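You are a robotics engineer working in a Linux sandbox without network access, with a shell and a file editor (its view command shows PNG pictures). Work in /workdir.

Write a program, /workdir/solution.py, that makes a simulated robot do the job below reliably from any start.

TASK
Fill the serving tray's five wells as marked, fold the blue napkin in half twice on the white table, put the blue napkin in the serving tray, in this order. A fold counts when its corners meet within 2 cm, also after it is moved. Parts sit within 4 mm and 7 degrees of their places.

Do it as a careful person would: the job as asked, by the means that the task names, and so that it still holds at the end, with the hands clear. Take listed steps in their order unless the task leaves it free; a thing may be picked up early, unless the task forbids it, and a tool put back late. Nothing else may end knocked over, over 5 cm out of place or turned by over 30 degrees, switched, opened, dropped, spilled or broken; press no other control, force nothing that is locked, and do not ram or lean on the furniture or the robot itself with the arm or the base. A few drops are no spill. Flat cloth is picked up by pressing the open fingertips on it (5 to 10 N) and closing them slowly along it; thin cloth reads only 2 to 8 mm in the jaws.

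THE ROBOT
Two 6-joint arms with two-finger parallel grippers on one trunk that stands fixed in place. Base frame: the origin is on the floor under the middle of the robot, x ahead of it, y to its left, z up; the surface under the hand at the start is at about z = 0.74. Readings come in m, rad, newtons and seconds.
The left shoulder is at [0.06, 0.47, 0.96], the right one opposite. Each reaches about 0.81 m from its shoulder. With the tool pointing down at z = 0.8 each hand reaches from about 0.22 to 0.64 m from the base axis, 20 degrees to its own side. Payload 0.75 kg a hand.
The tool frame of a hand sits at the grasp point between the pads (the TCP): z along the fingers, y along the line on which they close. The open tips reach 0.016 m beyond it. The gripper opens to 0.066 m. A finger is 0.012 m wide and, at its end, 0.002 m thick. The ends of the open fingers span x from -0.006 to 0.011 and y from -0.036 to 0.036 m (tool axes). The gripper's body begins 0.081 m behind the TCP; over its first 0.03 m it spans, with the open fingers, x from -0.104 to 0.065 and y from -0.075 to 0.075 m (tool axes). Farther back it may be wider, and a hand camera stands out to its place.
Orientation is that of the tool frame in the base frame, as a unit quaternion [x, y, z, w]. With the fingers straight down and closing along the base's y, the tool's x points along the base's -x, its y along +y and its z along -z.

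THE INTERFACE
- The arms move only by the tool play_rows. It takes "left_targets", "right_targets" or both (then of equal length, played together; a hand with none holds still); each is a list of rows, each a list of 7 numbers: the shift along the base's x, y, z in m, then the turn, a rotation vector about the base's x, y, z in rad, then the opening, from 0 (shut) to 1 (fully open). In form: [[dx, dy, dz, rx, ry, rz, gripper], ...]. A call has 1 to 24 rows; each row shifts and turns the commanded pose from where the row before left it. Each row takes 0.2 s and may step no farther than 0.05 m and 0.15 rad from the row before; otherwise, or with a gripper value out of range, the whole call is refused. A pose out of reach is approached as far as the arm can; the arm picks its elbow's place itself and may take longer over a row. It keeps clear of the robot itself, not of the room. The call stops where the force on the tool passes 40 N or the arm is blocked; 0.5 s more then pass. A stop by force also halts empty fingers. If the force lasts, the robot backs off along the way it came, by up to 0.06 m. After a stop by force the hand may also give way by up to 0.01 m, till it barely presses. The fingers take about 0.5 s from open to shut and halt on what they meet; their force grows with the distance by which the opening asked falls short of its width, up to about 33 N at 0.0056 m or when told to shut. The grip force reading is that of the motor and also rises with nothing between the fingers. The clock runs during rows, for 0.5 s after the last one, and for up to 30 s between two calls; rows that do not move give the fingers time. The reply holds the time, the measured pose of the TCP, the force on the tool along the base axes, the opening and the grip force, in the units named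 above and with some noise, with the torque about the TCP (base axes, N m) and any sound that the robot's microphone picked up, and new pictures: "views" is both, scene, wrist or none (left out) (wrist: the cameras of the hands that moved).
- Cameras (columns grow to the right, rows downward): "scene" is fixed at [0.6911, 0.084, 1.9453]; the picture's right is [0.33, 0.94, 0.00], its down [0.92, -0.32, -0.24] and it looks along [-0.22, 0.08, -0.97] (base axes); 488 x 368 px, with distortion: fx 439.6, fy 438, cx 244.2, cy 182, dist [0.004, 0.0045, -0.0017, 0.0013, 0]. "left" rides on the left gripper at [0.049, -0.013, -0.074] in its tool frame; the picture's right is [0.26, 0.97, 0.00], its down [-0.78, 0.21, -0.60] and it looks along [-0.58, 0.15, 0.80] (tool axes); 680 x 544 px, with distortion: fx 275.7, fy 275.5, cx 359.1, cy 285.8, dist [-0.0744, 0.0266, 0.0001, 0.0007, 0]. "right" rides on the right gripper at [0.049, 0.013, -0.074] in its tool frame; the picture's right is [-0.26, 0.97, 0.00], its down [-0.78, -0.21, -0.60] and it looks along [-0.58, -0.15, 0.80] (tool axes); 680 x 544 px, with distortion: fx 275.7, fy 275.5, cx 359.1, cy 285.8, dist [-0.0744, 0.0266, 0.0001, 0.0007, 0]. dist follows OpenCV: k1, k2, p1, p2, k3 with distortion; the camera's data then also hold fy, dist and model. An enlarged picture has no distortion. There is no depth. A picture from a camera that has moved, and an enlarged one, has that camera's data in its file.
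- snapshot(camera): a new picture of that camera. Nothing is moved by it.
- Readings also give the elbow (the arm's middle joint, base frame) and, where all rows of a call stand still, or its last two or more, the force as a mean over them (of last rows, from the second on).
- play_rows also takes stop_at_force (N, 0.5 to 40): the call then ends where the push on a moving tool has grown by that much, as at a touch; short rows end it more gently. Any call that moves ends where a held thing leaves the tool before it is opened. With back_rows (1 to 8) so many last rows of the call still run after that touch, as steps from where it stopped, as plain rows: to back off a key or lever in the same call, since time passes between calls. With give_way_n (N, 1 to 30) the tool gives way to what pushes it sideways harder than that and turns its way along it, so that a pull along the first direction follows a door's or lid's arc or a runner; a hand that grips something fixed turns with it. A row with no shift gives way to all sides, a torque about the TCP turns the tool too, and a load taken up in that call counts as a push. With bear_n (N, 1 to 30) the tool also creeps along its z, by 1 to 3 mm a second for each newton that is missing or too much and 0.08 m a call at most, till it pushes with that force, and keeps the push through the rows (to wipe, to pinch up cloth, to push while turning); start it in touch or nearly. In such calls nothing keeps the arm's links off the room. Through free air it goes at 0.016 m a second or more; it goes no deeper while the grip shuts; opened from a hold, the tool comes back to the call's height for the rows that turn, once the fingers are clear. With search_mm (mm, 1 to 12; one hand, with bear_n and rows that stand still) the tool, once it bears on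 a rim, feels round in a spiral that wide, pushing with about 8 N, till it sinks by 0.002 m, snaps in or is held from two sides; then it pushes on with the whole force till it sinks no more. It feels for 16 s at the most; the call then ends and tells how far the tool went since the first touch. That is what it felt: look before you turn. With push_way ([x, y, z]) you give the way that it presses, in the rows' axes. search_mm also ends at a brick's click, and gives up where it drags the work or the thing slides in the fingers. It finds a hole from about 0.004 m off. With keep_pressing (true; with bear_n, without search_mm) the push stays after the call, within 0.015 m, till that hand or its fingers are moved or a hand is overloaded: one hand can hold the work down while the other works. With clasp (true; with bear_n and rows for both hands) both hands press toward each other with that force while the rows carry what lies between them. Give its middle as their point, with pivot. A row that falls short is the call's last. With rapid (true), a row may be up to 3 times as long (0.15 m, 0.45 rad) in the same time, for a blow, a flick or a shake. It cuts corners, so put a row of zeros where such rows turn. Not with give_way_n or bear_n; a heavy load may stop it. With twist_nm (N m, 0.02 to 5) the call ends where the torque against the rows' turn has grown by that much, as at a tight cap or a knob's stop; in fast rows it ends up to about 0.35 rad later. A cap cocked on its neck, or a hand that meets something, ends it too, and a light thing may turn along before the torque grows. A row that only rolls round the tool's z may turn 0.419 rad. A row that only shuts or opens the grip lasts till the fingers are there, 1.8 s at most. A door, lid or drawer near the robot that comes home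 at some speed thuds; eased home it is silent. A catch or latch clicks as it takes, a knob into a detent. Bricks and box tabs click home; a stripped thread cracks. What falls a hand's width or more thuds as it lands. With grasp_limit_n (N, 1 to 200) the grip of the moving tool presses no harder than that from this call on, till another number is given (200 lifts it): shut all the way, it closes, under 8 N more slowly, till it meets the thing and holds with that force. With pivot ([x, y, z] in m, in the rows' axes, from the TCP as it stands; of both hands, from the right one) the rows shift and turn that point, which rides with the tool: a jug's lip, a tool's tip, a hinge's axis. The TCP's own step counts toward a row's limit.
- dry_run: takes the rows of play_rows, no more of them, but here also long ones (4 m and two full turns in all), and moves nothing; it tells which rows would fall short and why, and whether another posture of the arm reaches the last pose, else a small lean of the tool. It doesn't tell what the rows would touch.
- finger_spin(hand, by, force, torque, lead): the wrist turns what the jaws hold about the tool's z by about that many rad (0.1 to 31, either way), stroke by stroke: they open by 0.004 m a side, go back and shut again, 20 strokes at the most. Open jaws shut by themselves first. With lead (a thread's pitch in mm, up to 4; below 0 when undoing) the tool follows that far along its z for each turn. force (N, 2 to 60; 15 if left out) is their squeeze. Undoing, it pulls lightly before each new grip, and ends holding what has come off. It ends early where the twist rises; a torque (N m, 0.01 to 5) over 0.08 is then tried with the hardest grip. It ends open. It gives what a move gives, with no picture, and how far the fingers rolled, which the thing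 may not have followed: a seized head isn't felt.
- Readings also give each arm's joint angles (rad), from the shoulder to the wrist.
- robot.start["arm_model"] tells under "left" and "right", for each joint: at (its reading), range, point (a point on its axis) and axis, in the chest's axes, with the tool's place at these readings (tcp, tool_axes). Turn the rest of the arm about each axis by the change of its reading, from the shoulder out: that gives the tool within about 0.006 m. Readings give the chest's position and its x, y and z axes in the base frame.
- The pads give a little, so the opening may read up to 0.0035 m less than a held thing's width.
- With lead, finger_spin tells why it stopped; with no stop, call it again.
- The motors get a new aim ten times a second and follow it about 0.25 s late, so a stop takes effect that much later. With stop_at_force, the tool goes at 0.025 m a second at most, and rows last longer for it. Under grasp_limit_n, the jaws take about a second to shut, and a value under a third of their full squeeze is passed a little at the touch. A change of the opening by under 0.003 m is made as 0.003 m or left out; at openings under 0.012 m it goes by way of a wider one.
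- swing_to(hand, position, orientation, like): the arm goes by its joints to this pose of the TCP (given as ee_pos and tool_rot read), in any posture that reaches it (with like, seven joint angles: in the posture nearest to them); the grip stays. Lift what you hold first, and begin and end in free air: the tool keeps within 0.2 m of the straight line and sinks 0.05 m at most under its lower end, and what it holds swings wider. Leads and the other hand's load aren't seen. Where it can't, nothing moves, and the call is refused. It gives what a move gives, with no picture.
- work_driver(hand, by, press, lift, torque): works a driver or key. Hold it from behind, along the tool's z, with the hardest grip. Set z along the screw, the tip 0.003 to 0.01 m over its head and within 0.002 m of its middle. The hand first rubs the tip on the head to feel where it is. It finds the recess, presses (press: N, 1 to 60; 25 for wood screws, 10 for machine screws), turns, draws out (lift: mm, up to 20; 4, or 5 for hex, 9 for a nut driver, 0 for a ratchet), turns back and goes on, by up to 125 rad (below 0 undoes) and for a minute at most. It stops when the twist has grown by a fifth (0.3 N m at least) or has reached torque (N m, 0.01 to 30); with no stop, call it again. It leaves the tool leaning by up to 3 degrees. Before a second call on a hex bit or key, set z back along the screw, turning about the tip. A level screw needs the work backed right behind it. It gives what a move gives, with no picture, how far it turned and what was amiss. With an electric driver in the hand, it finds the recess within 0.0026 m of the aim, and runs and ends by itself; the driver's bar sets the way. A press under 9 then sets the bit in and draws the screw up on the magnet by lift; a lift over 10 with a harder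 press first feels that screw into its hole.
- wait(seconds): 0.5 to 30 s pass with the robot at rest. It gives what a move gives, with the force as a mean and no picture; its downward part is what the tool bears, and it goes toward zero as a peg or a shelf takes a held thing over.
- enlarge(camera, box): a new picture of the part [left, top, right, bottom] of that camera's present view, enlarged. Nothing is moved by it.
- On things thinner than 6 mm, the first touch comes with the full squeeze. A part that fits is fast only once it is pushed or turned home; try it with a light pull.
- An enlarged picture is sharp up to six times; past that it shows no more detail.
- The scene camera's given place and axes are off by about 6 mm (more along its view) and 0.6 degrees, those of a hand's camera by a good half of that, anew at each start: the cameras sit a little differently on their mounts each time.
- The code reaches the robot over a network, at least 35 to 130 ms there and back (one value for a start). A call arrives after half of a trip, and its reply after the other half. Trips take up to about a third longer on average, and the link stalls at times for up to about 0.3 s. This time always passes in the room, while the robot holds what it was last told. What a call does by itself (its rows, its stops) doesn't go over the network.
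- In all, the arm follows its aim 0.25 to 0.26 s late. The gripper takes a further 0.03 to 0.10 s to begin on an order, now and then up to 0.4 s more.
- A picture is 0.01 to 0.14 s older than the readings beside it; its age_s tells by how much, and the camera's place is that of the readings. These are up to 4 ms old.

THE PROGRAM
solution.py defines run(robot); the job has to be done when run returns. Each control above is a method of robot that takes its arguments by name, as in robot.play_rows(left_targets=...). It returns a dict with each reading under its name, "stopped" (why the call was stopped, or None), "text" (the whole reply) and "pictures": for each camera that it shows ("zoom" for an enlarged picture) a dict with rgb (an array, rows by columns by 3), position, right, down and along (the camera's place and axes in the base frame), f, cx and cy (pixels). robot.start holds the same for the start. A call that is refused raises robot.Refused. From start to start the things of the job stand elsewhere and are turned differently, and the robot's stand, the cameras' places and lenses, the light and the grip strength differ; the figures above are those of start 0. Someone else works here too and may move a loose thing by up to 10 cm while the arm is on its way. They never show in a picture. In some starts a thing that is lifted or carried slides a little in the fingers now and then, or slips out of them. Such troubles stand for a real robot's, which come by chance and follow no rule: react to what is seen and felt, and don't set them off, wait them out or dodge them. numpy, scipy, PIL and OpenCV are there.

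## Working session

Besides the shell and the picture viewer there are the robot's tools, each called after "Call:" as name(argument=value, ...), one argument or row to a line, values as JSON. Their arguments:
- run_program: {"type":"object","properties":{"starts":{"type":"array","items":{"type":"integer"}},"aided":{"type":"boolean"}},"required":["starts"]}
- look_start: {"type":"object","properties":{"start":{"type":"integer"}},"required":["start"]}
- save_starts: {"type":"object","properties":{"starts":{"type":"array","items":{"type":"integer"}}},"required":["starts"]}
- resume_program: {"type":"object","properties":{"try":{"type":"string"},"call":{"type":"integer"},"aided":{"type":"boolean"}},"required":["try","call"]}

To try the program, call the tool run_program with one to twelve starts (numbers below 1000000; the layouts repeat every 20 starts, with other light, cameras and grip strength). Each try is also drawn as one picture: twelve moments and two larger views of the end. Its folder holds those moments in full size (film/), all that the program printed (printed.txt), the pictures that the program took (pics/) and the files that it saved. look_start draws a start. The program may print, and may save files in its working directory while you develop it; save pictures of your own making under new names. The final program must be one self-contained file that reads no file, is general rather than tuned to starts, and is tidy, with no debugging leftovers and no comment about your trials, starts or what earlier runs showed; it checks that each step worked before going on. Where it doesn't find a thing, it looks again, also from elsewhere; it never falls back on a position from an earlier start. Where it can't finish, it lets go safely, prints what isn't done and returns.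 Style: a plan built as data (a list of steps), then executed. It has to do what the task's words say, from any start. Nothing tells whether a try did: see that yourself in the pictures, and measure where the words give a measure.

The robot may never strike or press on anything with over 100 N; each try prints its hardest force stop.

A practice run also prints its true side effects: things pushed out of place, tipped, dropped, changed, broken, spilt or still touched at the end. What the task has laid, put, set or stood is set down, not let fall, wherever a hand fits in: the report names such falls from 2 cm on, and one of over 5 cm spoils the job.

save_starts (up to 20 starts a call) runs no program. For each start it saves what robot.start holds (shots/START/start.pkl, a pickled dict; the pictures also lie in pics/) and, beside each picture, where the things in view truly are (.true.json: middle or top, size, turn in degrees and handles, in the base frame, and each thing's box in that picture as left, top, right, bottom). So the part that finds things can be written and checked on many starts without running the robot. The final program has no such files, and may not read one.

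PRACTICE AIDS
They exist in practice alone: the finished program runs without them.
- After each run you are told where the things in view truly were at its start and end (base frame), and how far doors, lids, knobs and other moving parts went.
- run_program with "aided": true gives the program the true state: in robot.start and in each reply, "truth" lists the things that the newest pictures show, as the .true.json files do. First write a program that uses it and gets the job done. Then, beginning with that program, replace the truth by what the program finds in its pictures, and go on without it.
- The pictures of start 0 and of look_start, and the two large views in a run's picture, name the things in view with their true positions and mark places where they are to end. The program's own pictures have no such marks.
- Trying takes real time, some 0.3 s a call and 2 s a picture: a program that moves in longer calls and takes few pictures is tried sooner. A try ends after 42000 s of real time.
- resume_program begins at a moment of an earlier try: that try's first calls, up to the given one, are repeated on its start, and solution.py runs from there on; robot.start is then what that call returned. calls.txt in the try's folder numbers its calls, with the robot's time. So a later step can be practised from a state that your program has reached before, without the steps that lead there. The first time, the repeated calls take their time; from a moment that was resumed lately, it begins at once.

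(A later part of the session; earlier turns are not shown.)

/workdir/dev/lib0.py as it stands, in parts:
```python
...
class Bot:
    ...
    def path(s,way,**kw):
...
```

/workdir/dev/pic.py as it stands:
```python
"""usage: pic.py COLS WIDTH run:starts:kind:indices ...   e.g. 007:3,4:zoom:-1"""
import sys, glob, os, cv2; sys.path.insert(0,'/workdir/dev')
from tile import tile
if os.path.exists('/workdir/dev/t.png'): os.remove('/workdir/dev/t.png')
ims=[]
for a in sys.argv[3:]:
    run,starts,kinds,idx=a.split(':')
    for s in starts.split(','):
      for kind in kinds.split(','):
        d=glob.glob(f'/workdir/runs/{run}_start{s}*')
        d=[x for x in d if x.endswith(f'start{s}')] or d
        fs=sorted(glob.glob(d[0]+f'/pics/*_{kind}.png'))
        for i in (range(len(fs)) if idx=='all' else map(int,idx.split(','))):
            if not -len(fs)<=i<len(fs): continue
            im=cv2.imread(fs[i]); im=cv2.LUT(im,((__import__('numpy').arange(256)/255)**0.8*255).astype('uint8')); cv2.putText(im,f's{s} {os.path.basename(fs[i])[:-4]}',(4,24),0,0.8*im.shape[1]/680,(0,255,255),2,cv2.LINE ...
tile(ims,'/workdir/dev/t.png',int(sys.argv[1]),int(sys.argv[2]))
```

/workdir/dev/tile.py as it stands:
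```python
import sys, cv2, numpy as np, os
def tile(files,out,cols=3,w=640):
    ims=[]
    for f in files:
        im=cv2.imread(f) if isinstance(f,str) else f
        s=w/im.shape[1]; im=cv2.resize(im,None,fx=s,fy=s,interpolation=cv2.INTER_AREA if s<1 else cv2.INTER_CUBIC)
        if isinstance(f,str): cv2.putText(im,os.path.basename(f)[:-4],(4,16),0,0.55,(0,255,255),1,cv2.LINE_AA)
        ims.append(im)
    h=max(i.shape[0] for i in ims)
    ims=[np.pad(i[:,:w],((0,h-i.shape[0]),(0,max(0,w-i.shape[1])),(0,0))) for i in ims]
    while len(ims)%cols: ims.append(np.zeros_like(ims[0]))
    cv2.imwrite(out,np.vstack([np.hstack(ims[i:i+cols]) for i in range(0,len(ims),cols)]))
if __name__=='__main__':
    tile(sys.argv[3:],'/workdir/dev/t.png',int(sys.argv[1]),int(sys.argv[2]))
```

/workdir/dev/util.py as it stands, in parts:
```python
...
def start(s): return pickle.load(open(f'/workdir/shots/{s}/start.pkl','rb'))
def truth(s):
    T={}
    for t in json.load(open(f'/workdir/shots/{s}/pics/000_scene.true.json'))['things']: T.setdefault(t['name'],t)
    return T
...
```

View /workdir/dev/t.png

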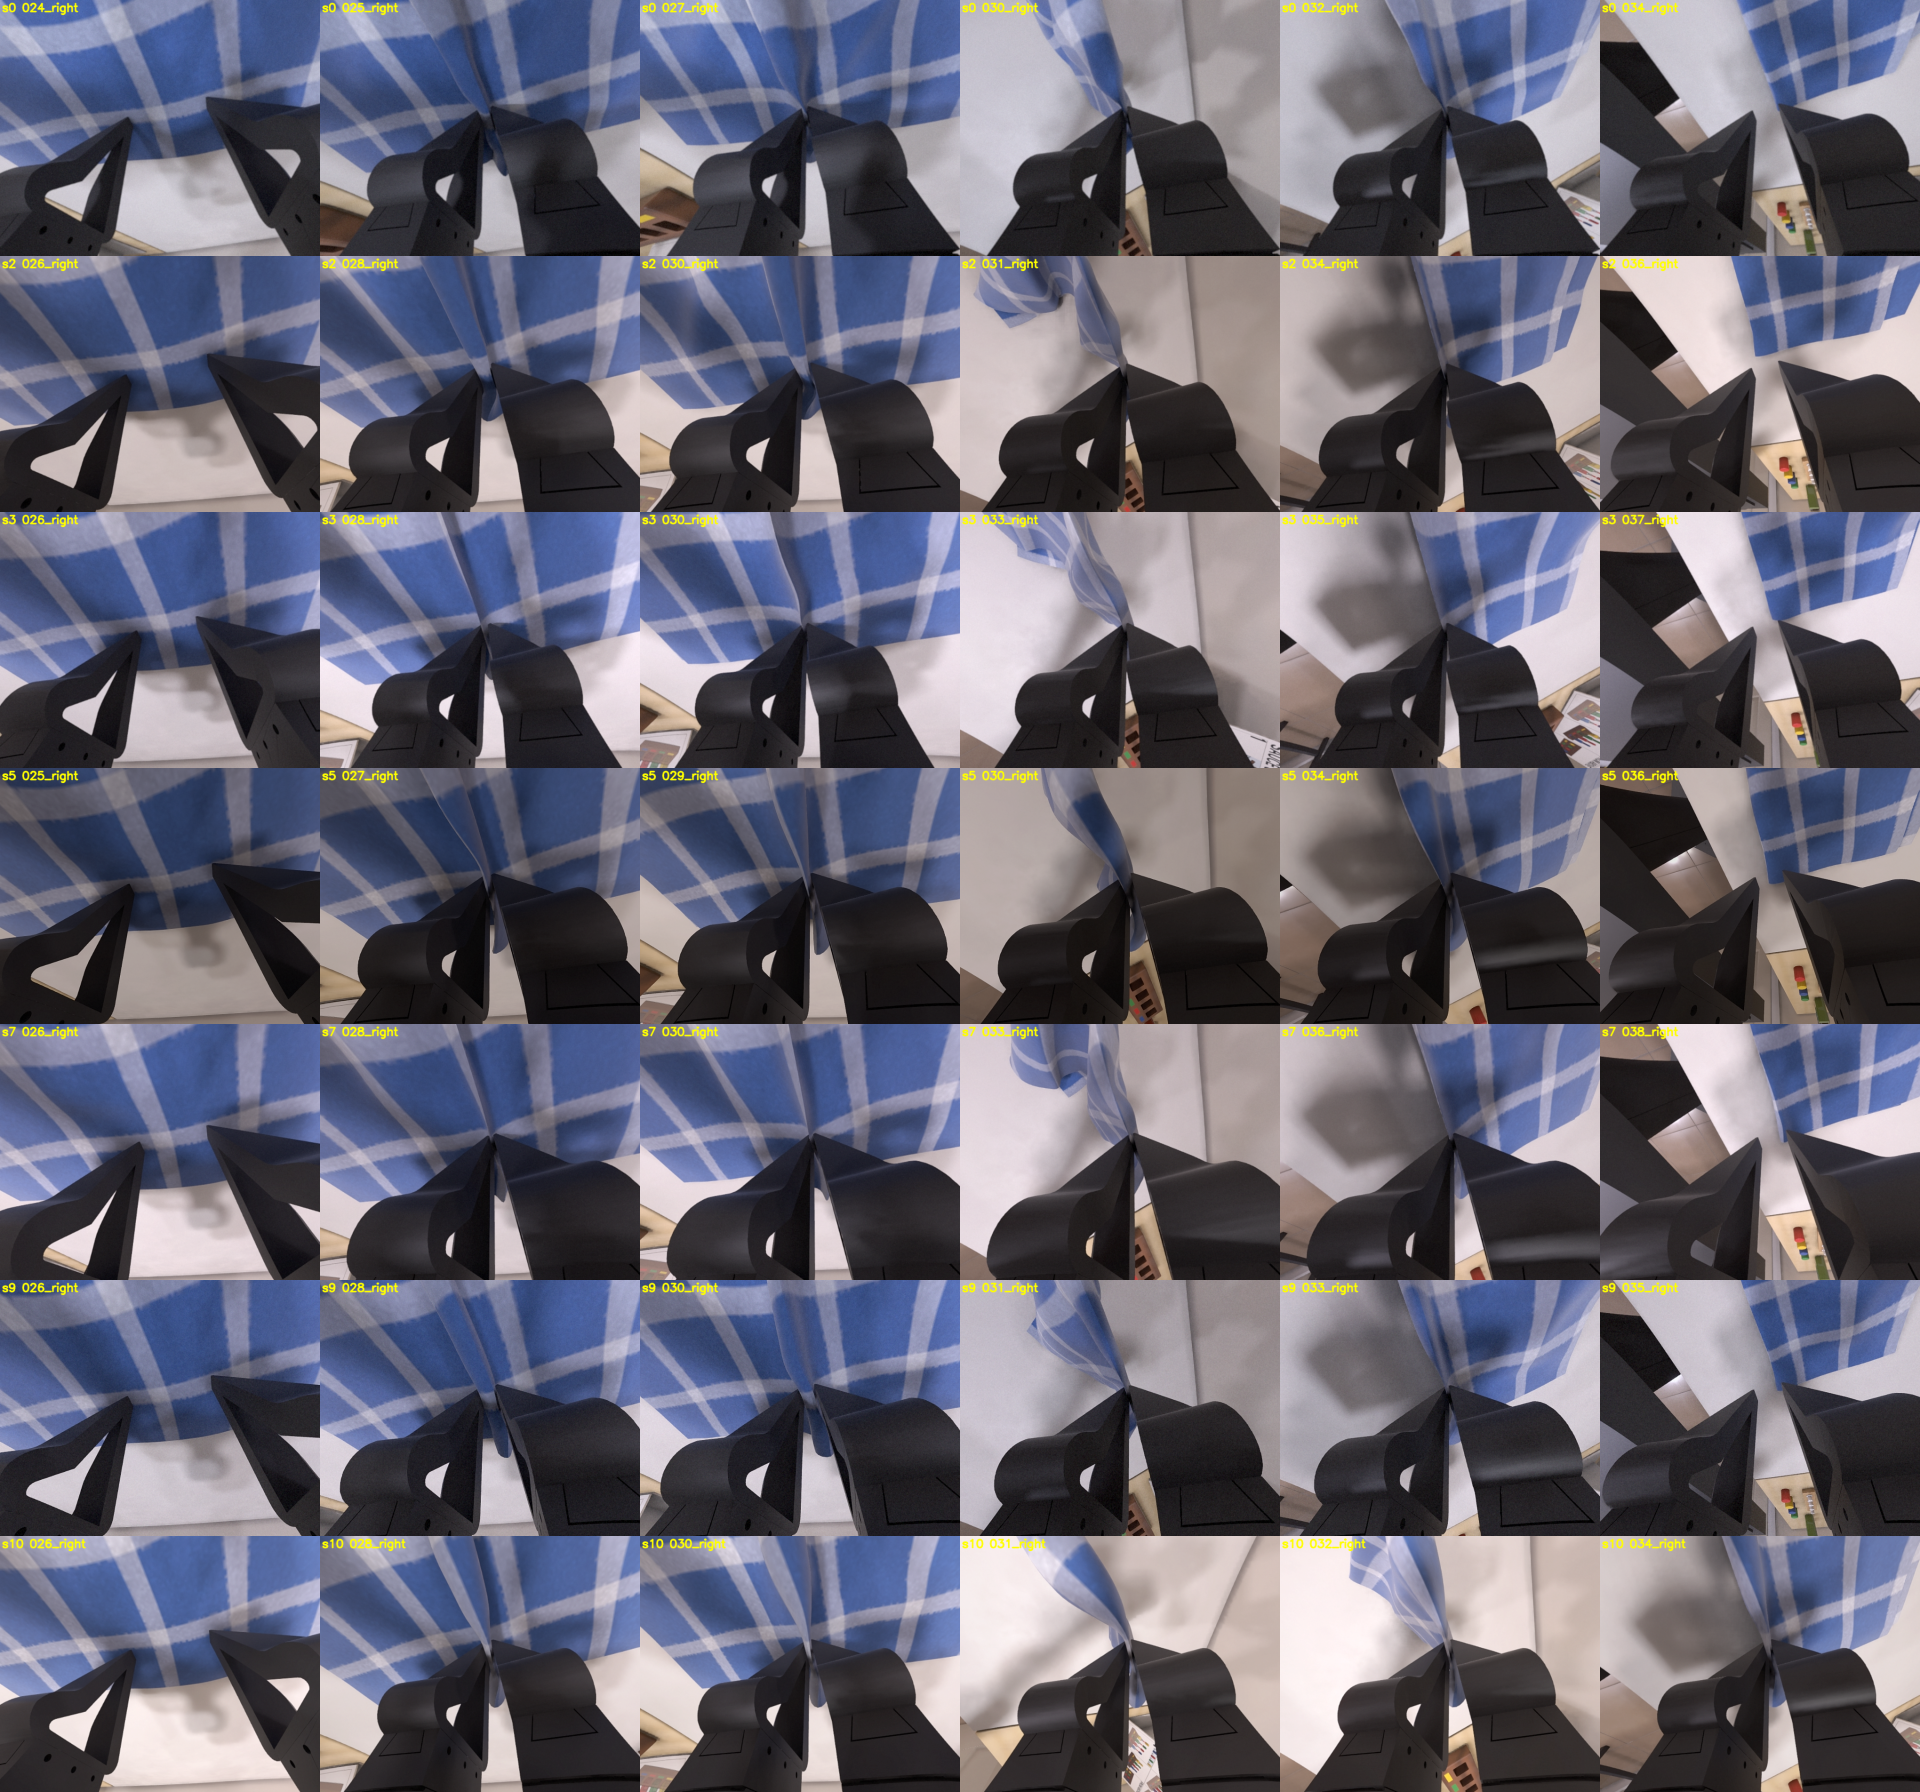

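```bash
cd /workdir && python3 dev/pic.py 4 480 014:10,5:right:-3,-2,-1 014:10,5:zoom:-1 014:10,5:zoom:-2 014:10,5:left:-4,-3,-2 ; for r in 010_start19 011_start19; do ls runs/$r | tr '\n' ' '; grep -h "t=" runs/$r/log.txt runs/$r/printed.txt 2>/dev/null| cut -c1-60 | tail -30; done; cat runs/014_start10/calls.txt | head -50 | cut -c1-150
```

```text
calls.txt film film.png log.txt pics printed.txt solution.py [1] t=3.3 (16) | r [ 241.1 -498.1 1012.1] F[ 4.9 -0.3  2.7] 
[2] t=5.8 (27) | l [ 527.9  204.7 1006. ] F[ 1.3 -0.7  1.8] 
calls.txt film film.png log.txt pics printed.txt shape0.png shape1.png shape2.png solution.py [1] t=3.2 (13) | r [ 241.3 -498.3 1012.1] F[ 4.9 -0.4  2.5] 
[2] t=7.1 (29) | l [581.7 102.4 991.9] F[ 1.9 -0.9  3.3] T[ 
[3] t=7.9 (33) | l [580.4 100.9 994. ] F[ 2.4 -0.7  1.3] T[ 
[5] t=11.2 (52) | l [577.8  97.2 987.2] F[ 3.7 -2.1 -3.1] T[
[7] t=14.4 (70) | l [579.7 100.1 993.3] F[ 2.4 -1.1  0.4] T[
1 3.1 s play_rows
2 3.2 s enlarge
3 7.5 s play_rows
4 10.0 s play_rows
5 11.6 s play_rows
6 13.2 s play_rows
7 16.3 s play_rows
8 27.6 s play_rows
9 29.1 s play_rows
10 32.5 s play_rows
11 36.6 s play_rows
12 37.6 s play_rows
13 38.7 s play_rows
14 41.2 s play_rows
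15 44.6 s play_rows
16 44.7 s enlarge
17 49.0 s play_rows
18 50.9 s play_rows
19 52.5 s play_rows
20 54.1 s play_rows
21 56.7 s play_rows
22 73.0 s play_rows
23 74.4 s play_rows
24 78.6 s play_rows
25 80.7 s play_rows
26 85.0 s play_rows
27 86.1 s play_rows
28 87.5 s play_rows
29 90.2 s play_rows
30 94.8 s play_rows
31 94.9 s enlarge
32 97.5 s play_rows
33 100.7 s play_rows
34 102.5 s play_rows
35 104.2 s play_rows
36 105.8 s play_rows
37 108.4 s play_rows
38 112.0 s play_rows
39 113.3 s play_rows
40 118.8 s play_rows
41 119.0 s snapshot
42 119.1 s enlarge
43 124.1 s play_rows
44 125.2 s play_rows
45 126.0 s play_rows
46 128.5 s play_rows
47 131.9 s play_rows
48 132.0 s enlarge
```

View /workdir/dev/t.png

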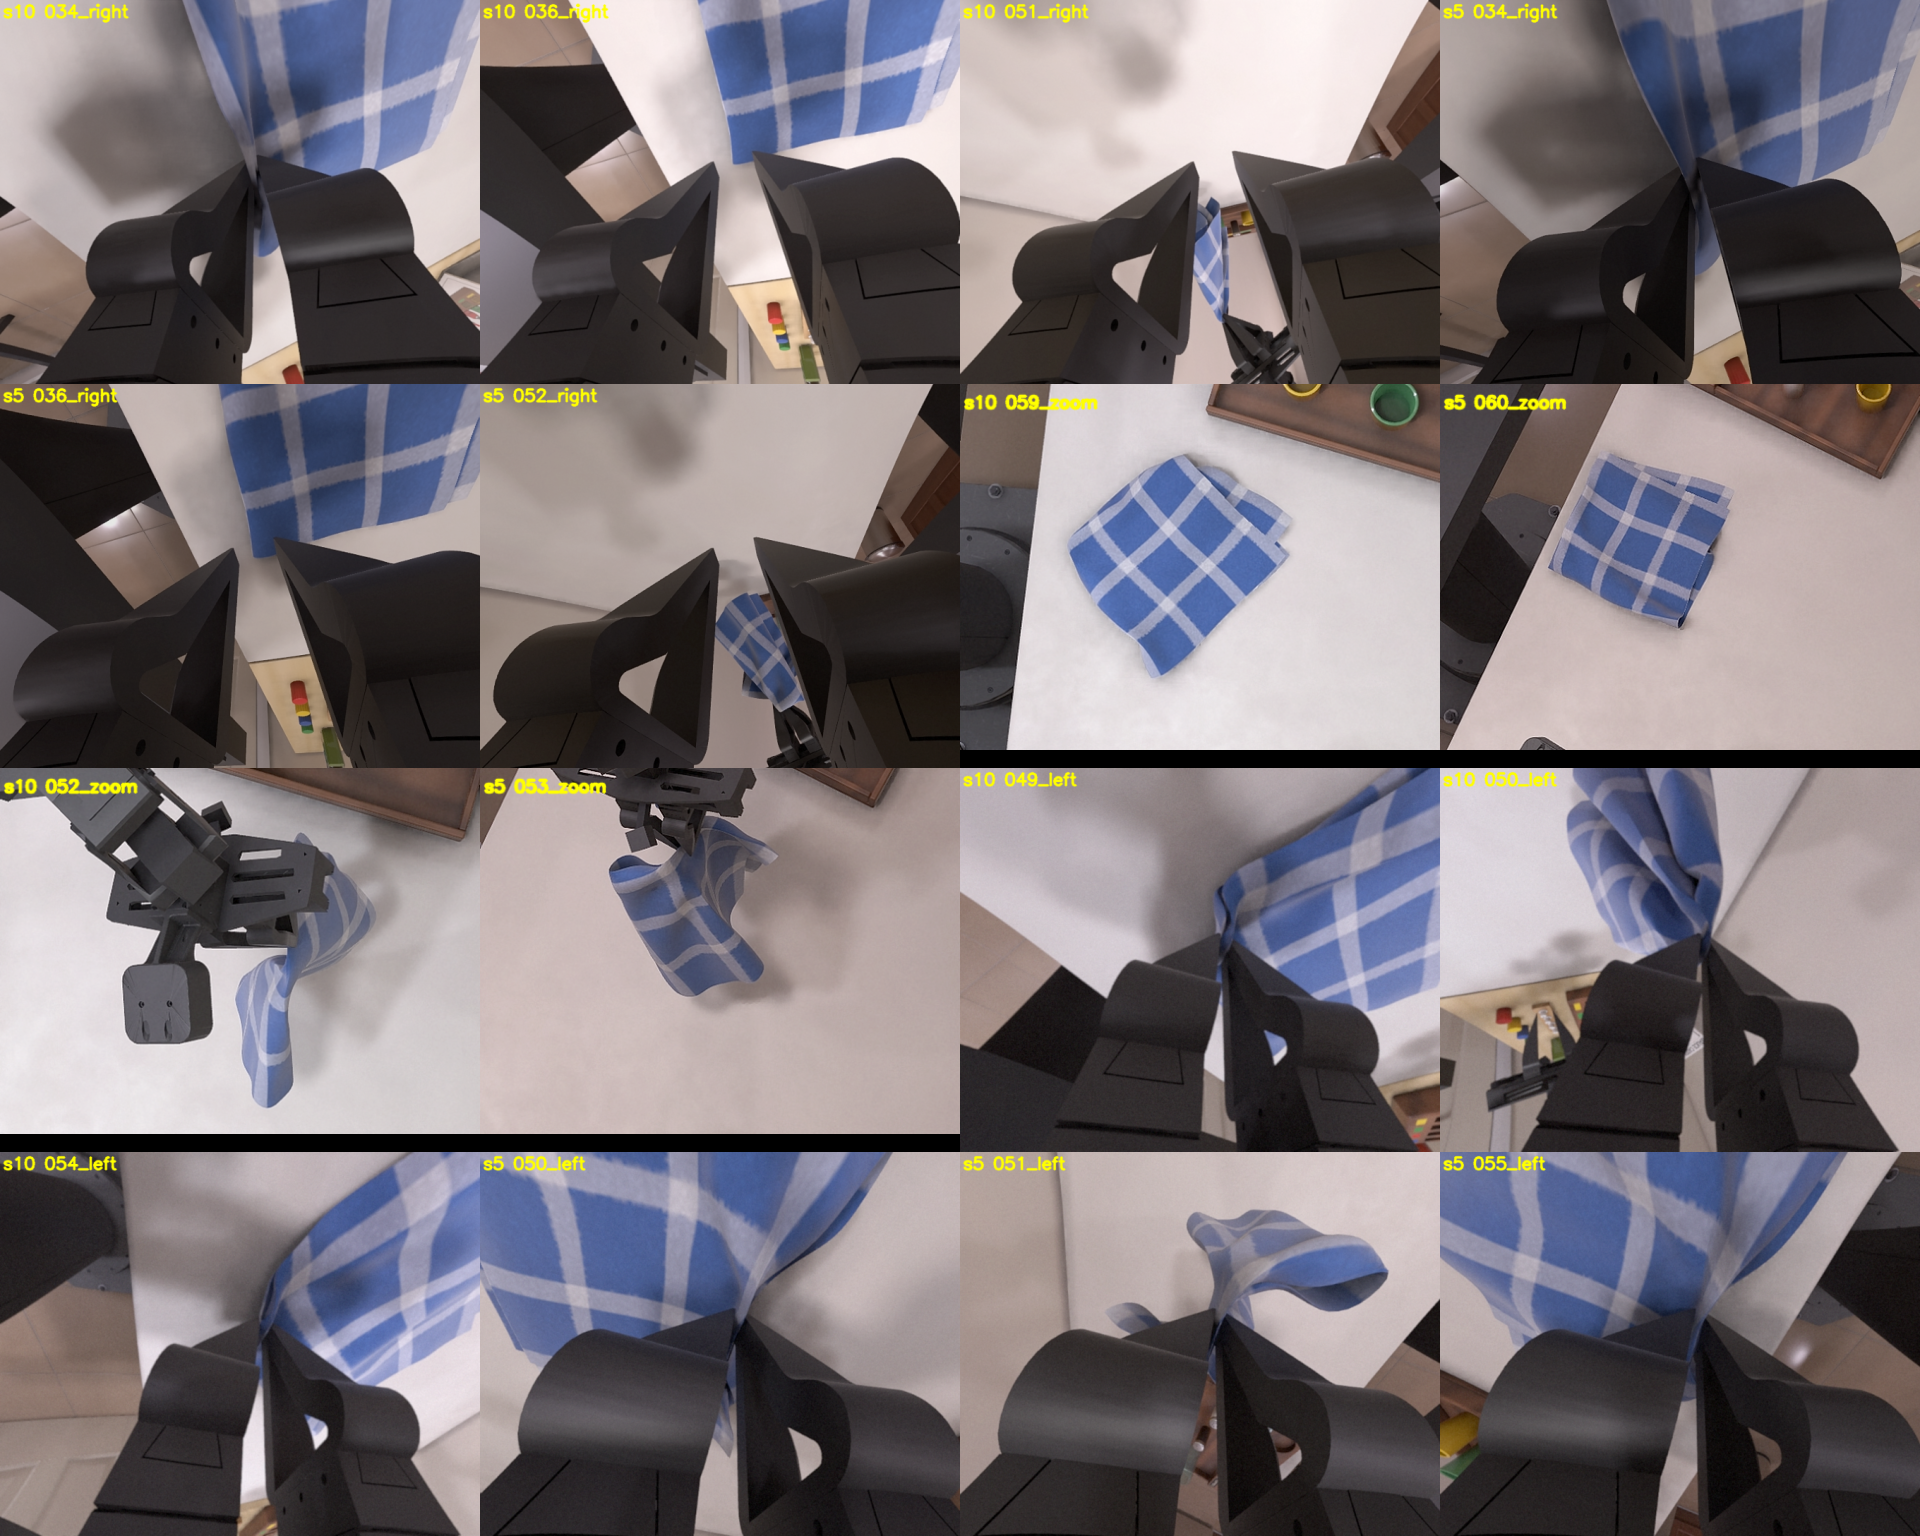

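```bash
cd /workdir && cat dev/build.sh && cat dev/layouts.txt | cut -c1-170 && python3 - <<'E'
import sys; sys.path.insert(0,'dev')
from util import *
s=start(0); m=s['arm_model']['left']
print(np.degrees(m['range']).round(0).tolist())
print(truth(0)['blue napkin'])
E
```

```text
#!/bin/bash
cd /workdir; cat src/[a-y]_*.py src/z_dev.py "$@" > solution.py; python3 -m py_compile solution.py
== 0 [0.342, 0.2883, 0.9901] [0.3507, 0.0002, 0.9515] [0.6911 0.084  1.9453] [-0.0001, -0.0001, 0.9601]
   serving tray [0.568, 0.34, 0.756] [0.3, 0.33, 0.032] 86.0
   juice glass [0.585, 0.424, 0.786] [0.056, 0.055, 0.08] 86.0
   green dip pot [0.676, 0.372, 0.769] [0.05, 0.049, 0.046] 86.0
   yellow butter pot [0.668, 0.272, 0.767] [0.043, 0.042, 0.042] 86.0
   white salt shaker [0.571, 0.245, 0.773] [0.027, 0.027, 0.055] 86.0
   black pepper shaker [0.578, 0.329, 0.773] [0.027, 0.027, 0.055] 86.0
   blue napkin [[0.261, 0.169], [0.259, -0.194], [0.62, -0.203], [0.622, 0.161]]
   white table [0.52, 0.13, 0.74] [0.9, 0.61] -90.0
   serving tray [0.61, 0.337, 0.746] [0.282, 0.23] 86.0
== 1 [0.3359, 0.3741, 1.0646] [0.3499, 0.0191, 0.9498] [ 0.3015 -0.1402  1.9244] [0.0001, 0.0001, 0.9601]
   serving tray [0.503, 0.396, 0.756] [0.3, 0.33, 0.032] -98.0
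   juice glass [0.481, 0.313, 0.786] [0.056, 0.055, 0.08] -98.0
   green dip pot [0.393, 0.371, 0.769] [0.05, 0.049, 0.046] -98.0
   yellow butter pot [0.407, 0.47, 0.767] [0.043, 0.042, 0.042] -98.0
   white salt shaker [0.506, 0.492, 0.773] [0.027, 0.027, 0.055] -98.0
   black pepper shaker [0.494, 0.407, 0.773] [0.027, 0.027, 0.055] -98.0
   blue napkin [[0.329, 0.131], [0.28, -0.227], [0.633, -0.286], [0.685, 0.074]]
   white table [0.52, 0.13, 0.74] [0.9, 0.61] -90.0
   serving tray [0.462, 0.402, 0.746] [0.282, 0.23] -98.0
== 2 [0.3782, 0.4308, 1.0434] [0.286, 0.0175, 0.9517] [0.5134 0.2635 1.963 ] [0.0001, 0.0001, 0.9598]
   serving tray [0.565, 0.343, 0.756] [0.3, 0.33, 0.032] -88.0
   juice glass [0.557, 0.258, 0.786] [0.056, 0.055, 0.08] -88.0
   green dip pot [0.461, 0.3, 0.769] [0.05, 0.049, 0.046] -88.0
   yellow butter pot [0.458, 0.4, 0.767] [0.043, 0.042, 0.042] -88.0
   white salt shaker [0.552, 0.438, 0.773] [0.027, 0.027, 0.055] -88.0
   black pepper shaker [0.554, 0.353, 0.773] [0.027, 0.027, 0.055] -88.0
   blue napkin [[0.27, 0.125], [0.247, -0.237], [0.606, -0.266], [0.628, 0.096]]
   white table [0.52, 0.13, 0.74] [0.9, 0.61] -90.0
   serving tray [0.523, 0.342, 0.746] [0.282, 0.23] -88.0
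== 3 [0.3305, 0.3938, 1.0613] [0.3504, 0.0209, 0.9506] [0.6681 0.3598 1.9353] [-0.0002, 0.0001, 0.96]
   serving tray [0.558, 0.372, 0.756] [0.3, 0.33, 0.032] -77.0
   juice glass [0.567, 0.287, 0.786] [0.056, 0.055, 0.08] -77.0
   green dip pot [0.464, 0.31, 0.769] [0.05, 0.049, 0.046] -77.0
   yellow butter pot [0.442, 0.408, 0.767] [0.043, 0.042, 0.042] -77.0
   white salt shaker [0.527, 0.463, 0.773] [0.027, 0.027, 0.055] -77.0
   black pepper shaker [0.546, 0.38, 0.773] [0.027, 0.027, 0.055] -77.0
   blue napkin [[0.311, 0.169], [0.309, -0.194], [0.67, -0.203], [0.672, 0.161]]
   white table [0.57, 0.13, 0.74] [0.9, 0.61] -90.0
   serving tray [0.517, 0.363, 0.746] [0.282, 0.23] -77.0
== 4 [0.3701, 0.4297, 1.0421] [0.2856, 0.0211, 0.9506] [0.6278 0.298  1.9524] [0.0, -0.0, 0.96]
   serving tray [0.465, 0.354, 0.756] [0.3, 0.33, 0.032] -94.0
   juice glass [0.45, 0.27, 0.786] [0.056, 0.055, 0.08] -94.0
   green dip pot [0.358, 0.321, 0.769] [0.05, 0.049, 0.046] -94.0
   yellow butter pot [0.364, 0.421, 0.767] [0.043, 0.042, 0.042] -94.0
   white salt shaker [0.461, 0.45, 0.773] [0.027, 0.027, 0.055] -94.0
   black pepper shaker [0.456, 0.365, 0.773] [0.027, 0.027, 0.055] -94.0
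   blue napkin [[0.269, 0.152], [0.318, -0.206], [0.675, -0.165], [0.626, 0.194]]
   white table [0.57, 0.13, 0.74] [0.9, 0.61] -90.0
   serving tray [0.424, 0.357, 0.746] [0.282, 0.23] -94.0
== 5 [0.3494, 0.4601, 1.0271] [0.2874, -0.0085, 1.0427] [ 0.6568 -0.2424  1.8938] [-0.0002, -0.0001, 0.96]
   serving tray [0.476, 0.392, 0.756] [0.3, 0.33, 0.032] 81.0
   juice glass [0.499, 0.475, 0.786] [0.056, 0.055, 0.08] 81.0
   green dip pot [0.586, 0.416, 0.769] [0.05, 0.049, 0.046] 81.0
   yellow butter pot [0.57, 0.317, 0.767] [0.043, 0.042, 0.042] 81.0
   white salt shaker [0.471, 0.297, 0.773] [0.027, 0.027, 0.055] 81.0
   black pepper shaker [0.484, 0.381, 0.773] [0.027, 0.027, 0.055] 81.0
   blue napkin [[0.296, 0.136], [0.293, -0.227], [0.653, -0.236], [0.656, 0.127]]
   white table [0.57, 0.13, 0.74] [0.9, 0.61] -90.0
   serving tray [0.517, 0.386, 0.746] [0.282, 0.23] 81.0
== 6 [0.3118, 0.4845, 1.0278] [0.3501, 0.0129, 0.9501] [0.2981 0.3618 1.9432] [0.0, 0.0001, 0.9601]
   serving tray [0.495, 0.377, 0.756] [0.3, 0.33, 0.032] -93.0
   juice glass [0.481, 0.293, 0.786] [0.056, 0.055, 0.08] -93.0
   green dip pot [0.388, 0.342, 0.769] [0.05, 0.049, 0.046] -93.0
   yellow butter pot [0.392, 0.442, 0.767] [0.043, 0.042, 0.042] -93.0
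   white salt shaker [0.489, 0.472, 0.773] [0.027, 0.027, 0.055] -93.0
   black pepper shaker [0.485, 0.387, 0.773] [0.027, 0.027, 0.055] -93.0
   blue napkin [[0.271, 0.231], [0.298, -0.131], [0.656, -0.11], [0.628, 0.22]]
   white table [0.52, 0.18, 0.74] [0.9, 0.61] -90.0
   serving tray [0.453, 0.379, 0.746] [0.282, 0.23] -93.0
   red screw cap [0.28, -0.378, 0.757] [0.029, 0.029, 0.034] 0.0
== 7 [0.3109, 0.321, 1.0698] [0.3505, 0.0011, 0.9509] [ 0.7376 -0.1585  1.9061] [0.0, -0.0001, 0.96]
   serving tray [0.461, 0.385, 0.756] [0.3, 0.33, 0.032] 177.0
   juice glass [0.377, 0.399, 0.786] [0.056, 0.055, 0.08] 177.0
   green dip pot [0.427, 0.492, 0.769] [0.05, 0.049, 0.046] 177.0
   yellow butter pot [0.526, 0.487, 0.767] [0.043, 0.042, 0.042] 177.0
   white salt shaker [0.557, 0.39, 0.773] [0.027, 0.027, 0.055] 177.0
   black pepper shaker [0.472, 0.394, 0.773] [0.027, 0.027, 0.055] 177.0
   blue napkin [[0.306, 0.119], [0.288, -0.244], [0.647, -0.268], [0.665, 0.094]]
   white table [0.57, 0.13, 0.74] [0.9, 0.61] -90.0
   serving tray [0.463, 0.426, 0.746] [0.282, 0.23] 177.0
== 8 [0.3156, 0.4193, 1.0563] [0.35, 0.0104, 0.9503] [0.5872 0.0518 1.9642] [-0.0002, 0.0001, 0.9599]
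   serving tray [0.453, 0.354, 0.756] [0.3, 0.33, 0.032] -94.0
   juice glass [0.437, 0.27, 0.786] [0.056, 0.055, 0.08] -94.0
   green dip pot [0.346, 0.321, 0.769] [0.05, 0.049, 0.046] -94.0
   yellow butter pot [0.352, 0.421, 0.767] [0.043, 0.042, 0.042] -94.0
   white salt shaker [0.449, 0.45, 0.773] [0.027, 0.027, 0.055] -94.0
   black pepper shaker [0.444, 0.365, 0.773] [0.027, 0.027, 0.055] -94.0
   blue napkin [[0.265, 0.126], [0.219, -0.234], [0.575, -0.287], [0.621, 0.074]]
   white table [0.52, 0.08, 0.74] [0.9, 0.61] -90.0
   serving tray [0.412, 0.357, 0.746] [0.282, 0.23] -94.0
== 9 [0.4067, 0.4346, 0.9996] [0.2856, 0.0188, 0.9503] [0.1754 0.0447 1.9332] [-0.0002, 0.0, 0.96]
   serving tray [0.446, 0.347, 0.756] [0.3, 0.33, 0.032] -91.0
   juice glass [0.434, 0.262, 0.786] [0.056, 0.055, 0.08] -91.0
   green dip pot [0.34, 0.309, 0.769] [0.05, 0.049, 0.046] -91.0
   yellow butter pot [0.342, 0.409, 0.767] [0.043, 0.042, 0.042] -91.0
   white salt shaker [0.438, 0.442, 0.773] [0.027, 0.027, 0.055] -91.0
   black pepper shaker [0.436, 0.357, 0.773] [0.027, 0.027, 0.055] -91.0
   blue napkin [[0.293, 0.095], [0.264, -0.267], [0.623, -0.302], [0.651, 0.06]]
   white table [0.52, 0.08, 0.74] [0.9, 0.61] -90.0
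   serving tray [0.405, 0.348, 0.746] [0.282, 0.23] -91.0
== 10 [0.3641, 0.3921, 1.0829] [0.2862, -0.0341, 1.0395] [ 0.5682 -0.0052  1.9618] [0.0, -0.0002, 0.96]
   serving tray [0.608, 0.373, 0.756] [0.3, 0.33, 0.032] -12.0
   juice glass [0.69, 0.347, 0.786] [0.056, 0.055, 0.08] -12.0
   green dip pot [0.627, 0.263, 0.769] [0.05, 0.049, 0.046] -12.0
   yellow butter pot [0.529, 0.283, 0.767] [0.043, 0.042, 0.042] -12.0
   white salt shaker [0.513, 0.383, 0.773] [0.027, 0.027, 0.055] -12.0
   black pepper shaker [0.597, 0.366, 0.773] [0.027, 0.027, 0.055] -12.0
   blue napkin [[0.336, 0.132], [0.309, -0.229], [0.667, -0.263], [0.695, 0.099]]
   white table [0.57, 0.13, 0.74] [0.9, 0.61] -90.0
   serving tray [0.6, 0.333, 0.746] [0.282, 0.23] -12.0
== 11 [0.3384, 0.3831, 0.9776] [0.2835, 0.0371, 0.9512] [0.558  0.5104 1.9151] [0.0001, -0.0002, 0.96]
   serving tray [0.527, 0.384, 0.756] [0.3, 0.33, 0.032] 85.0
   juice glass [0.544, 0.468, 0.786] [0.056, 0.055, 0.08] 85.0
   green dip pot [0.635, 0.415, 0.769] [0.05, 0.049, 0.046] 85.0
   yellow butter pot [0.627, 0.316, 0.767] [0.043, 0.042, 0.042] 85.0
   white salt shaker [0.529, 0.289, 0.773] [0.027, 0.027, 0.055] 85.0
   black pepper shaker [0.536, 0.373, 0.773] [0.027, 0.027, 0.055] 85.0
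   blue napkin [[0.259, 0.158], [0.308, -0.202], [0.665, -0.159], [0.616, 0.201]]
   white table [0.52, 0.18, 0.74] [0.9, 0.61] -90.0
   serving tray [0.569, 0.381, 0.746] [0.282, 0.23] 85.0
== 12 [0.3798, 0.4669, 1.0677] [0.3504, 0.0192, 0.9503] [0.3365 0.0962 1.9654] [-0.0002, -0.0, 0.9601]
   serving tray [0.477, 0.351, 0.756] [0.3, 0.33, 0.032] -92.0
   juice glass [0.464, 0.266, 0.786] [0.056, 0.055, 0.08] -92.0
   green dip pot [0.37, 0.315, 0.769] [0.05, 0.049, 0.046] -92.0
   yellow butter pot [0.374, 0.415, 0.767] [0.043, 0.042, 0.042] -92.0
   white salt shaker [0.47, 0.446, 0.773] [0.027, 0.027, 0.055] -92.0
   black pepper shaker [0.467, 0.361, 0.773] [0.027, 0.027, 0.055] -92.0
   blue napkin [[0.232, 0.016], [0.311, -0.338], [0.664, -0.266], [0.585, 0.088]]
   white table [0.52, 0.08, 0.74] [0.9, 0.61] -90.0
   serving tray [0.435, 0.353, 0.746] [0.282, 0.23] -92.0
== 13 [0.376, 0.4387, 0.9795] [0.2852, 0.0229, 0.9514] [ 0.4885 -0.04    1.9494] [0.0001, -0.0001, 0.9601]
   serving tray [0.611, 0.399, 0.756] [0.3, 0.33, 0.032] 2.0
   juice glass [0.696, 0.392, 0.786] [0.056, 0.055, 0.08] 2.0
   green dip pot [0.655, 0.296, 0.769] [0.05, 0.049, 0.046] 2.0
   yellow butter pot [0.555, 0.292, 0.767] [0.043, 0.042, 0.042] 2.0
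   white salt shaker [0.516, 0.385, 0.773] [0.027, 0.027, 0.055] 2.0
   black pepper shaker [0.601, 0.388, 0.773] [0.027, 0.027, 0.055] 2.0
   blue napkin [[0.254, 0.178], [0.245, -0.185], [0.605, -0.201], [0.614, 0.162]]
   white table [0.52, 0.18, 0.74] [0.9, 0.61] -90.0
   serving tray [0.612, 0.357, 0.746] [0.282, 0.23] 2.0
== 14 [0.3571, 0.444, 1.0838] [0.3501, -0.0014, 0.9517] [ 0.3746 -0.1177  1.9401] [-0.0001, 0.0001, 0.96]
   serving tray [0.528, 0.38, 0.756] [0.3, 0.33, 0.032] -174.0
   juice glass [0.442, 0.38, 0.786] [0.056, 0.055, 0.08] -174.0
   green dip pot [0.476, 0.48, 0.769] [0.05, 0.049, 0.046] -174.0
   yellow butter pot [0.576, 0.491, 0.767] [0.043, 0.042, 0.042] -174.0
   white salt shaker [0.621, 0.4, 0.773] [0.027, 0.027, 0.055] -174.0
   black pepper shaker [0.537, 0.391, 0.773] [0.027, 0.027, 0.055] -174.0
   blue napkin [[0.232, 0.123], [0.268, -0.239], [0.627, -0.209], [0.59, 0.152]]
   white table [0.52, 0.13, 0.74] [0.9, 0.61] -90.0
   serving tray [0.523, 0.421, 0.746] [0.282, 0.23] -174.0
== 15 [0.3644, 0.3788, 1.0688] [0.2873, -0.0065, 1.0334] [ 0.586  -0.1852  1.9212] [-0.0001, -0.0, 0.9599]
   serving tray [0.538, 0.354, 0.756] [0.3, 0.33, 0.032] 87.0
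   juice glass [0.553, 0.438, 0.786] [0.056, 0.055, 0.08] 87.0
   green dip pot [0.645, 0.388, 0.769] [0.05, 0.049, 0.046] 87.0
   yellow butter pot [0.639, 0.288, 0.767] [0.043, 0.042, 0.042] 87.0
   white salt shaker [0.543, 0.258, 0.773] [0.027, 0.027, 0.055] 87.0
   black pepper shaker [0.547, 0.343, 0.773] [0.027, 0.027, 0.055] 87.0
   blue napkin [[0.311, 0.169], [0.309, -0.194], [0.67, -0.203], [0.672, 0.161]]
   white table [0.57, 0.13, 0.74] [0.9, 0.61] -90.0
   serving tray [0.579, 0.351, 0.746] [0.282, 0.23] 87.0
== 16 [0.3742, 0.4656, 1.0813] [0.2853, 0.0247, 0.9815] [0.6329 0.0483 1.9547] [0.0001, -0.0, 0.96]
   serving tray [0.528, 0.376, 0.756] [0.3, 0.33, 0.032] -81.0
   juice glass [0.53, 0.291, 0.786] [0.056, 0.055, 0.08] -81.0
   green dip pot [0.43, 0.321, 0.769] [0.05, 0.049, 0.046] -81.0
   yellow butter pot [0.415, 0.42, 0.767] [0.043, 0.042, 0.042] -81.0
   white salt shaker [0.504, 0.469, 0.773] [0.027, 0.027, 0.055] -81.0
   black pepper shaker [0.516, 0.385, 0.773] [0.027, 0.027, 0.055] -81.0
   blue napkin [[0.287, 0.13], [0.25, -0.231], [0.607, -0.275], [0.644, 0.086]]
   white table [0.52, 0.13, 0.74] [0.9, 0.61] -90.0
   serving tray [0.487, 0.37, 0.746] [0.282, 0.23] -81.0
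== 17 [0.4112, 0.3631, 1.0729] [0.3502, 0.0142, 0.9509] [ 0.6087 -0.0817  1.9458] [0.0, 0.0, 0.9599]
   serving tray [0.561, 0.351, 0.756] [0.3, 0.33, 0.032] 78.0
   juice glass [0.588, 0.432, 0.786] [0.056, 0.055, 0.08] 78.0
   green dip pot [0.672, 0.369, 0.769] [0.05, 0.049, 0.046] 78.0
   yellow butter pot [0.652, 0.271, 0.767] [0.043, 0.042, 0.042] 78.0
   white salt shaker [0.552, 0.256, 0.773] [0.027, 0.027, 0.055] 78.0
   black pepper shaker [0.569, 0.339, 0.773] [0.027, 0.027, 0.055] 78.0
   blue napkin [[0.311, 0.169], [0.309, -0.194], [0.67, -0.203], [0.672, 0.161]]
   white table [0.57, 0.13, 0.74] [0.9, 0.61] -90.0
   serving tray [0.602, 0.343, 0.746] [0.282, 0.23] 78.0
== 18 [0.3973, 0.4342, 1.026] [0.3508, -0.0111, 0.9944] [ 0.7159 -0.0902  1.9287] [-0.0001, 0.0002, 0.9599]
   serving tray [0.462, 0.382, 0.756] [0.3, 0.33, 0.032] -13.0
   juice glass [0.543, 0.354, 0.786] [0.056, 0.055, 0.08] -13.0
   green dip pot [0.478, 0.271, 0.769] [0.05, 0.049, 0.046] -13.0
   yellow butter pot [0.381, 0.293, 0.767] [0.043, 0.042, 0.042] -13.0
   white salt shaker [0.367, 0.393, 0.773] [0.027, 0.027, 0.055] -13.0
   black pepper shaker [0.45, 0.374, 0.773] [0.027, 0.027, 0.055] -13.0
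   blue napkin [[0.293, 0.093], [0.32, -0.269], [0.679, -0.249], [0.652, 0.113]]
   white table [0.57, 0.13, 0.74] [0.9, 0.61] -90.0
   serving tray [0.453, 0.342, 0.746] [0.282, 0.23] -13.0
== 19 [0.4237, 0.3917, 1.0102] [0.3511, 0.0138, 0.951] [0.5872 0.0721 1.9679] [-0.0, 0.0, 0.9598]
   serving tray [0.567, 0.369, 0.756] [0.3, 0.33, 0.032] 71.0
   juice glass [0.604, 0.446, 0.786] [0.056, 0.055, 0.08] 71.0
   green dip pot [0.679, 0.372, 0.769] [0.05, 0.049, 0.046] 71.0
   yellow butter pot [0.646, 0.278, 0.767] [0.043, 0.042, 0.042] 71.0
   white salt shaker [0.545, 0.276, 0.773] [0.027, 0.027, 0.055] 71.0
   black pepper shaker [0.573, 0.356, 0.773] [0.027, 0.027, 0.055] 71.0
   blue napkin [[0.355, 0.141], [0.331, -0.221], [0.69, -0.252], [0.714, 0.11]]
   white table [0.57, 0.13, 0.74] [0.9, 0.61] -90.0
   serving tray [0.606, 0.356, 0.746] [0.282, 0.23] 71.0
[[-175.0, 175.0], [-104.0, 70.0], [0.0, 0.0], [2.0, 178.0], [-175.0, 175.0], [-105.0, 126.0], [-175.0, 175.0]]
{'name': 'blue napkin', 'centre': [0.445, -0.02, 0.74], 'corners': [[0.622, 0.161, 0.741], [0.261, 0.169, 0.741], [0.259, -0.194, 0.741], [0.62, -0.203, 0.741]], 'top_z': 0.742, 'own_corners': [[0.261, 0.169, 0.741], [0.259, -0.194, 0.741], [0.62, -0.203, 0.741], [0.622, 0.161, 0.741]], 'lies_open': 1.0, 'box': [96, 134, 257, 299]}
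```

```bash
cd /workdir && ls runs/009_start0; head -c 3500 runs/009_start0/printed.txt; head -c 3500 runs/009_start0/log.txt; tail -25 runs/009_start0/solution.py | cut -c1-220
```

```text
calls.txt
film
film.png
log.txt
pics
printed.txt
solution.py
motors in d0.15 10 10 0.547 0.578 every row is in reach
motors in d0.15 15 15 0.531 0.565 every row is in reach
motors in d0.15 25 10 0.502 0.578 every row is in reach
motors in d0.15 25 25 0.502 0.543 every row is in reach
motors in d0.15 35 35 0.48 0.528 every row is in reach
motors out d0.15 15 15 0.525 0.56 every row is in reach
motors out d0.15 25 25 0.497 0.539 every row is in reach
far along d0.15 0.5 0.583 every row is in reach
side by side d0.15 0 0.498 0.499 every row is in reach
side by side d0.15 10 0.469 0.469 every row is in reach
side by side d0.15 20 0.442 0.442 every row is in reach
side by side d0.15 30 0.422 0.422 every row is in reach
motors in d0.13 10 10 0.547 0.563 every row is in reach
motors in d0.13 15 15 0.531 0.55 every row is in reach
motors in d0.13 25 10 0.502 0.563 every row is in reach
motors in d0.13 25 25 0.502 0.527 every row is in reach
motors in d0.13 35 35 0.48 0.512 every row is in reach
motors out d0.13 15 15 0.525 0.546 every row is in reach
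motors out d0.13 25 25 0.497 0.524 every row is in reach
far along d0.13 0.5 0.569 every row is in reach
side by side d0.13 0 0.506 0.507 every row is in reach
side by side d0.13 10 0.477 0.477 every row is in reach
side by side d0.13 20 0.449 0.449 every row is in reach
side by side d0.13 30 0.429 0.429 every row is in reach
motors in d0.11 10 10 0.547 0.549 every row is in reach
motors in d0.11 15 15 0.531 0.536 every row is in reach
motors in d0.11 25 10 0.502 0.549 every row is in reach
motors in d0.11 25 25 0.502 0.512 every row is in reach
motors in d0.11 35 35 0.48 0.496 every row is in reach
motors out d0.11 15 15 0.525 0.531 every row is in reach
motors out d0.11 25 25 0.497 0.509 every row is in reach
far along d0.11 0.5 0.556 every row is in reach
side by side d0.11 0 0.514 0.515 every row is in reach
side by side d0.11 10 0.485 0.485 every row is in reach
side by side d0.11 20 0.457 0.457 every row is in reach
side by side d0.11 30 0.436 0.436 every row is in reach
motors in d0.09 10 10 0.547 0.536 every row is in reach
motors in d0.09 15 15 0.531 0.522 every row is in reach
motors in d0.09 25 10 0.502 0.536 every row is in reach
motors in d0.09 25 25 0.502 0.498 every row is in reach
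motors in d0.09 35 35 0.48 0.481 every row is in reach
motors out d0.09 15 15 0.525 0.517 every row is in reach
motors out d0.09 25 25 0.497 0.494 every row is in reach
far along d0.09 0.5 0.543 every row is in reach
side by side d0.09 0 0.522 0.523 every row is in reach
side by side d0.09 10 0.492 0.493 every row is in reach
side by side d0.09 20 0.464 0.464 every row is in reach
side by side d0.09 30 0.443 0.443 every row is in reach
    if t is None: return
    c = np.array(t["own_corners"]); d = lambda i, j: round(1e3 * np.linalg.norm(c[i] - c[j]))
    say("    NAPKIN", tag, (1e3 * c).round().astype(int).tolist(), t["top_z"], t["lies_open"], "d03 d12 d01 d23 d02 d13", d(0, 3), d(1, 2), d(0, 1), d(2, 3), d(0, 2), d(1, 3)); return c
def start_number():
    import re
    return int(re.search(r"start(\d+)", os.getcwd()).group(1))
def run(robot):
    body = Body(Spy(robot)); L, R = body.left, body.right
    def dry(ways):
        rows = {}
        for a, way in ways.items():
            way = [a.aim] + way
            rows[a.name + "_targets"] = [np.r_[gap(p, q), 0.2].tolist() for p, q in zip(way, way[1:])]
        r = robot.dry_run(**rows); return " ".join(l for l in r["text"].split("\n") if not l.startswith(("left_", "right_", "chest", "t:")))[:230]
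    def both(l, r, tag):
        say(tag, round(L.span(l), 3), round(R.span(r), 3), dry({L: [pose([0.3, 0.2, 0.95], l), l], R: [pose([0.36, -0.25, 0.95], r), r]}))
    for d in (0.15, 0.13, 0.11, 0.09):
        for ll, rl in ((10, 10), (15, 15), (25, 10), (25, 25), (35, 35)):
            both(tip_at(np.array([0.33, -0.04, 0.76]), pointing_down(-np.pi / 2, np.radians(ll))), tip_at(np.array([0.33 + d, -0.04, 0.76]), pointing_down(np.pi / 2, np.radians(rl))), f"motors in d{d} {ll} {rl}")
        for ll, rl in ((15, 15), (25, 25)):
            both(tip_at(np.array([0.33, -0.04, 0.76]), pointing_down(np.pi / 2, -np.radians(ll))), tip_at(np.array([0.33 + d, -0.04, 0.76]), pointing_down(-np.pi / 2, -np.radians(rl))), f"motors out d{d} {ll} {rl}")
        both(tip_at(np.array([0.31, -0.05, 0.76]), pointing_down(-np.pi / 2, np.radians(25))), tip_at(np.array([0.31 + d, -0.05, 0.76]), pointing_down(0, 0)), f"far along d{d}")
        for a in (0, 10, 20, 30):
            l = tip_at(np.array([0.36, d / 2, 0.76]), turn([-np.radians(a), 0, 0]) @ pointing_down(0)); r = tip_at(np.array([0.36, -d / 2, 0.76]), turn([np.radians(a), 0, 0]) @ pointing_down(0))
            both(l, r, f"side by side d{d} {a}")
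```

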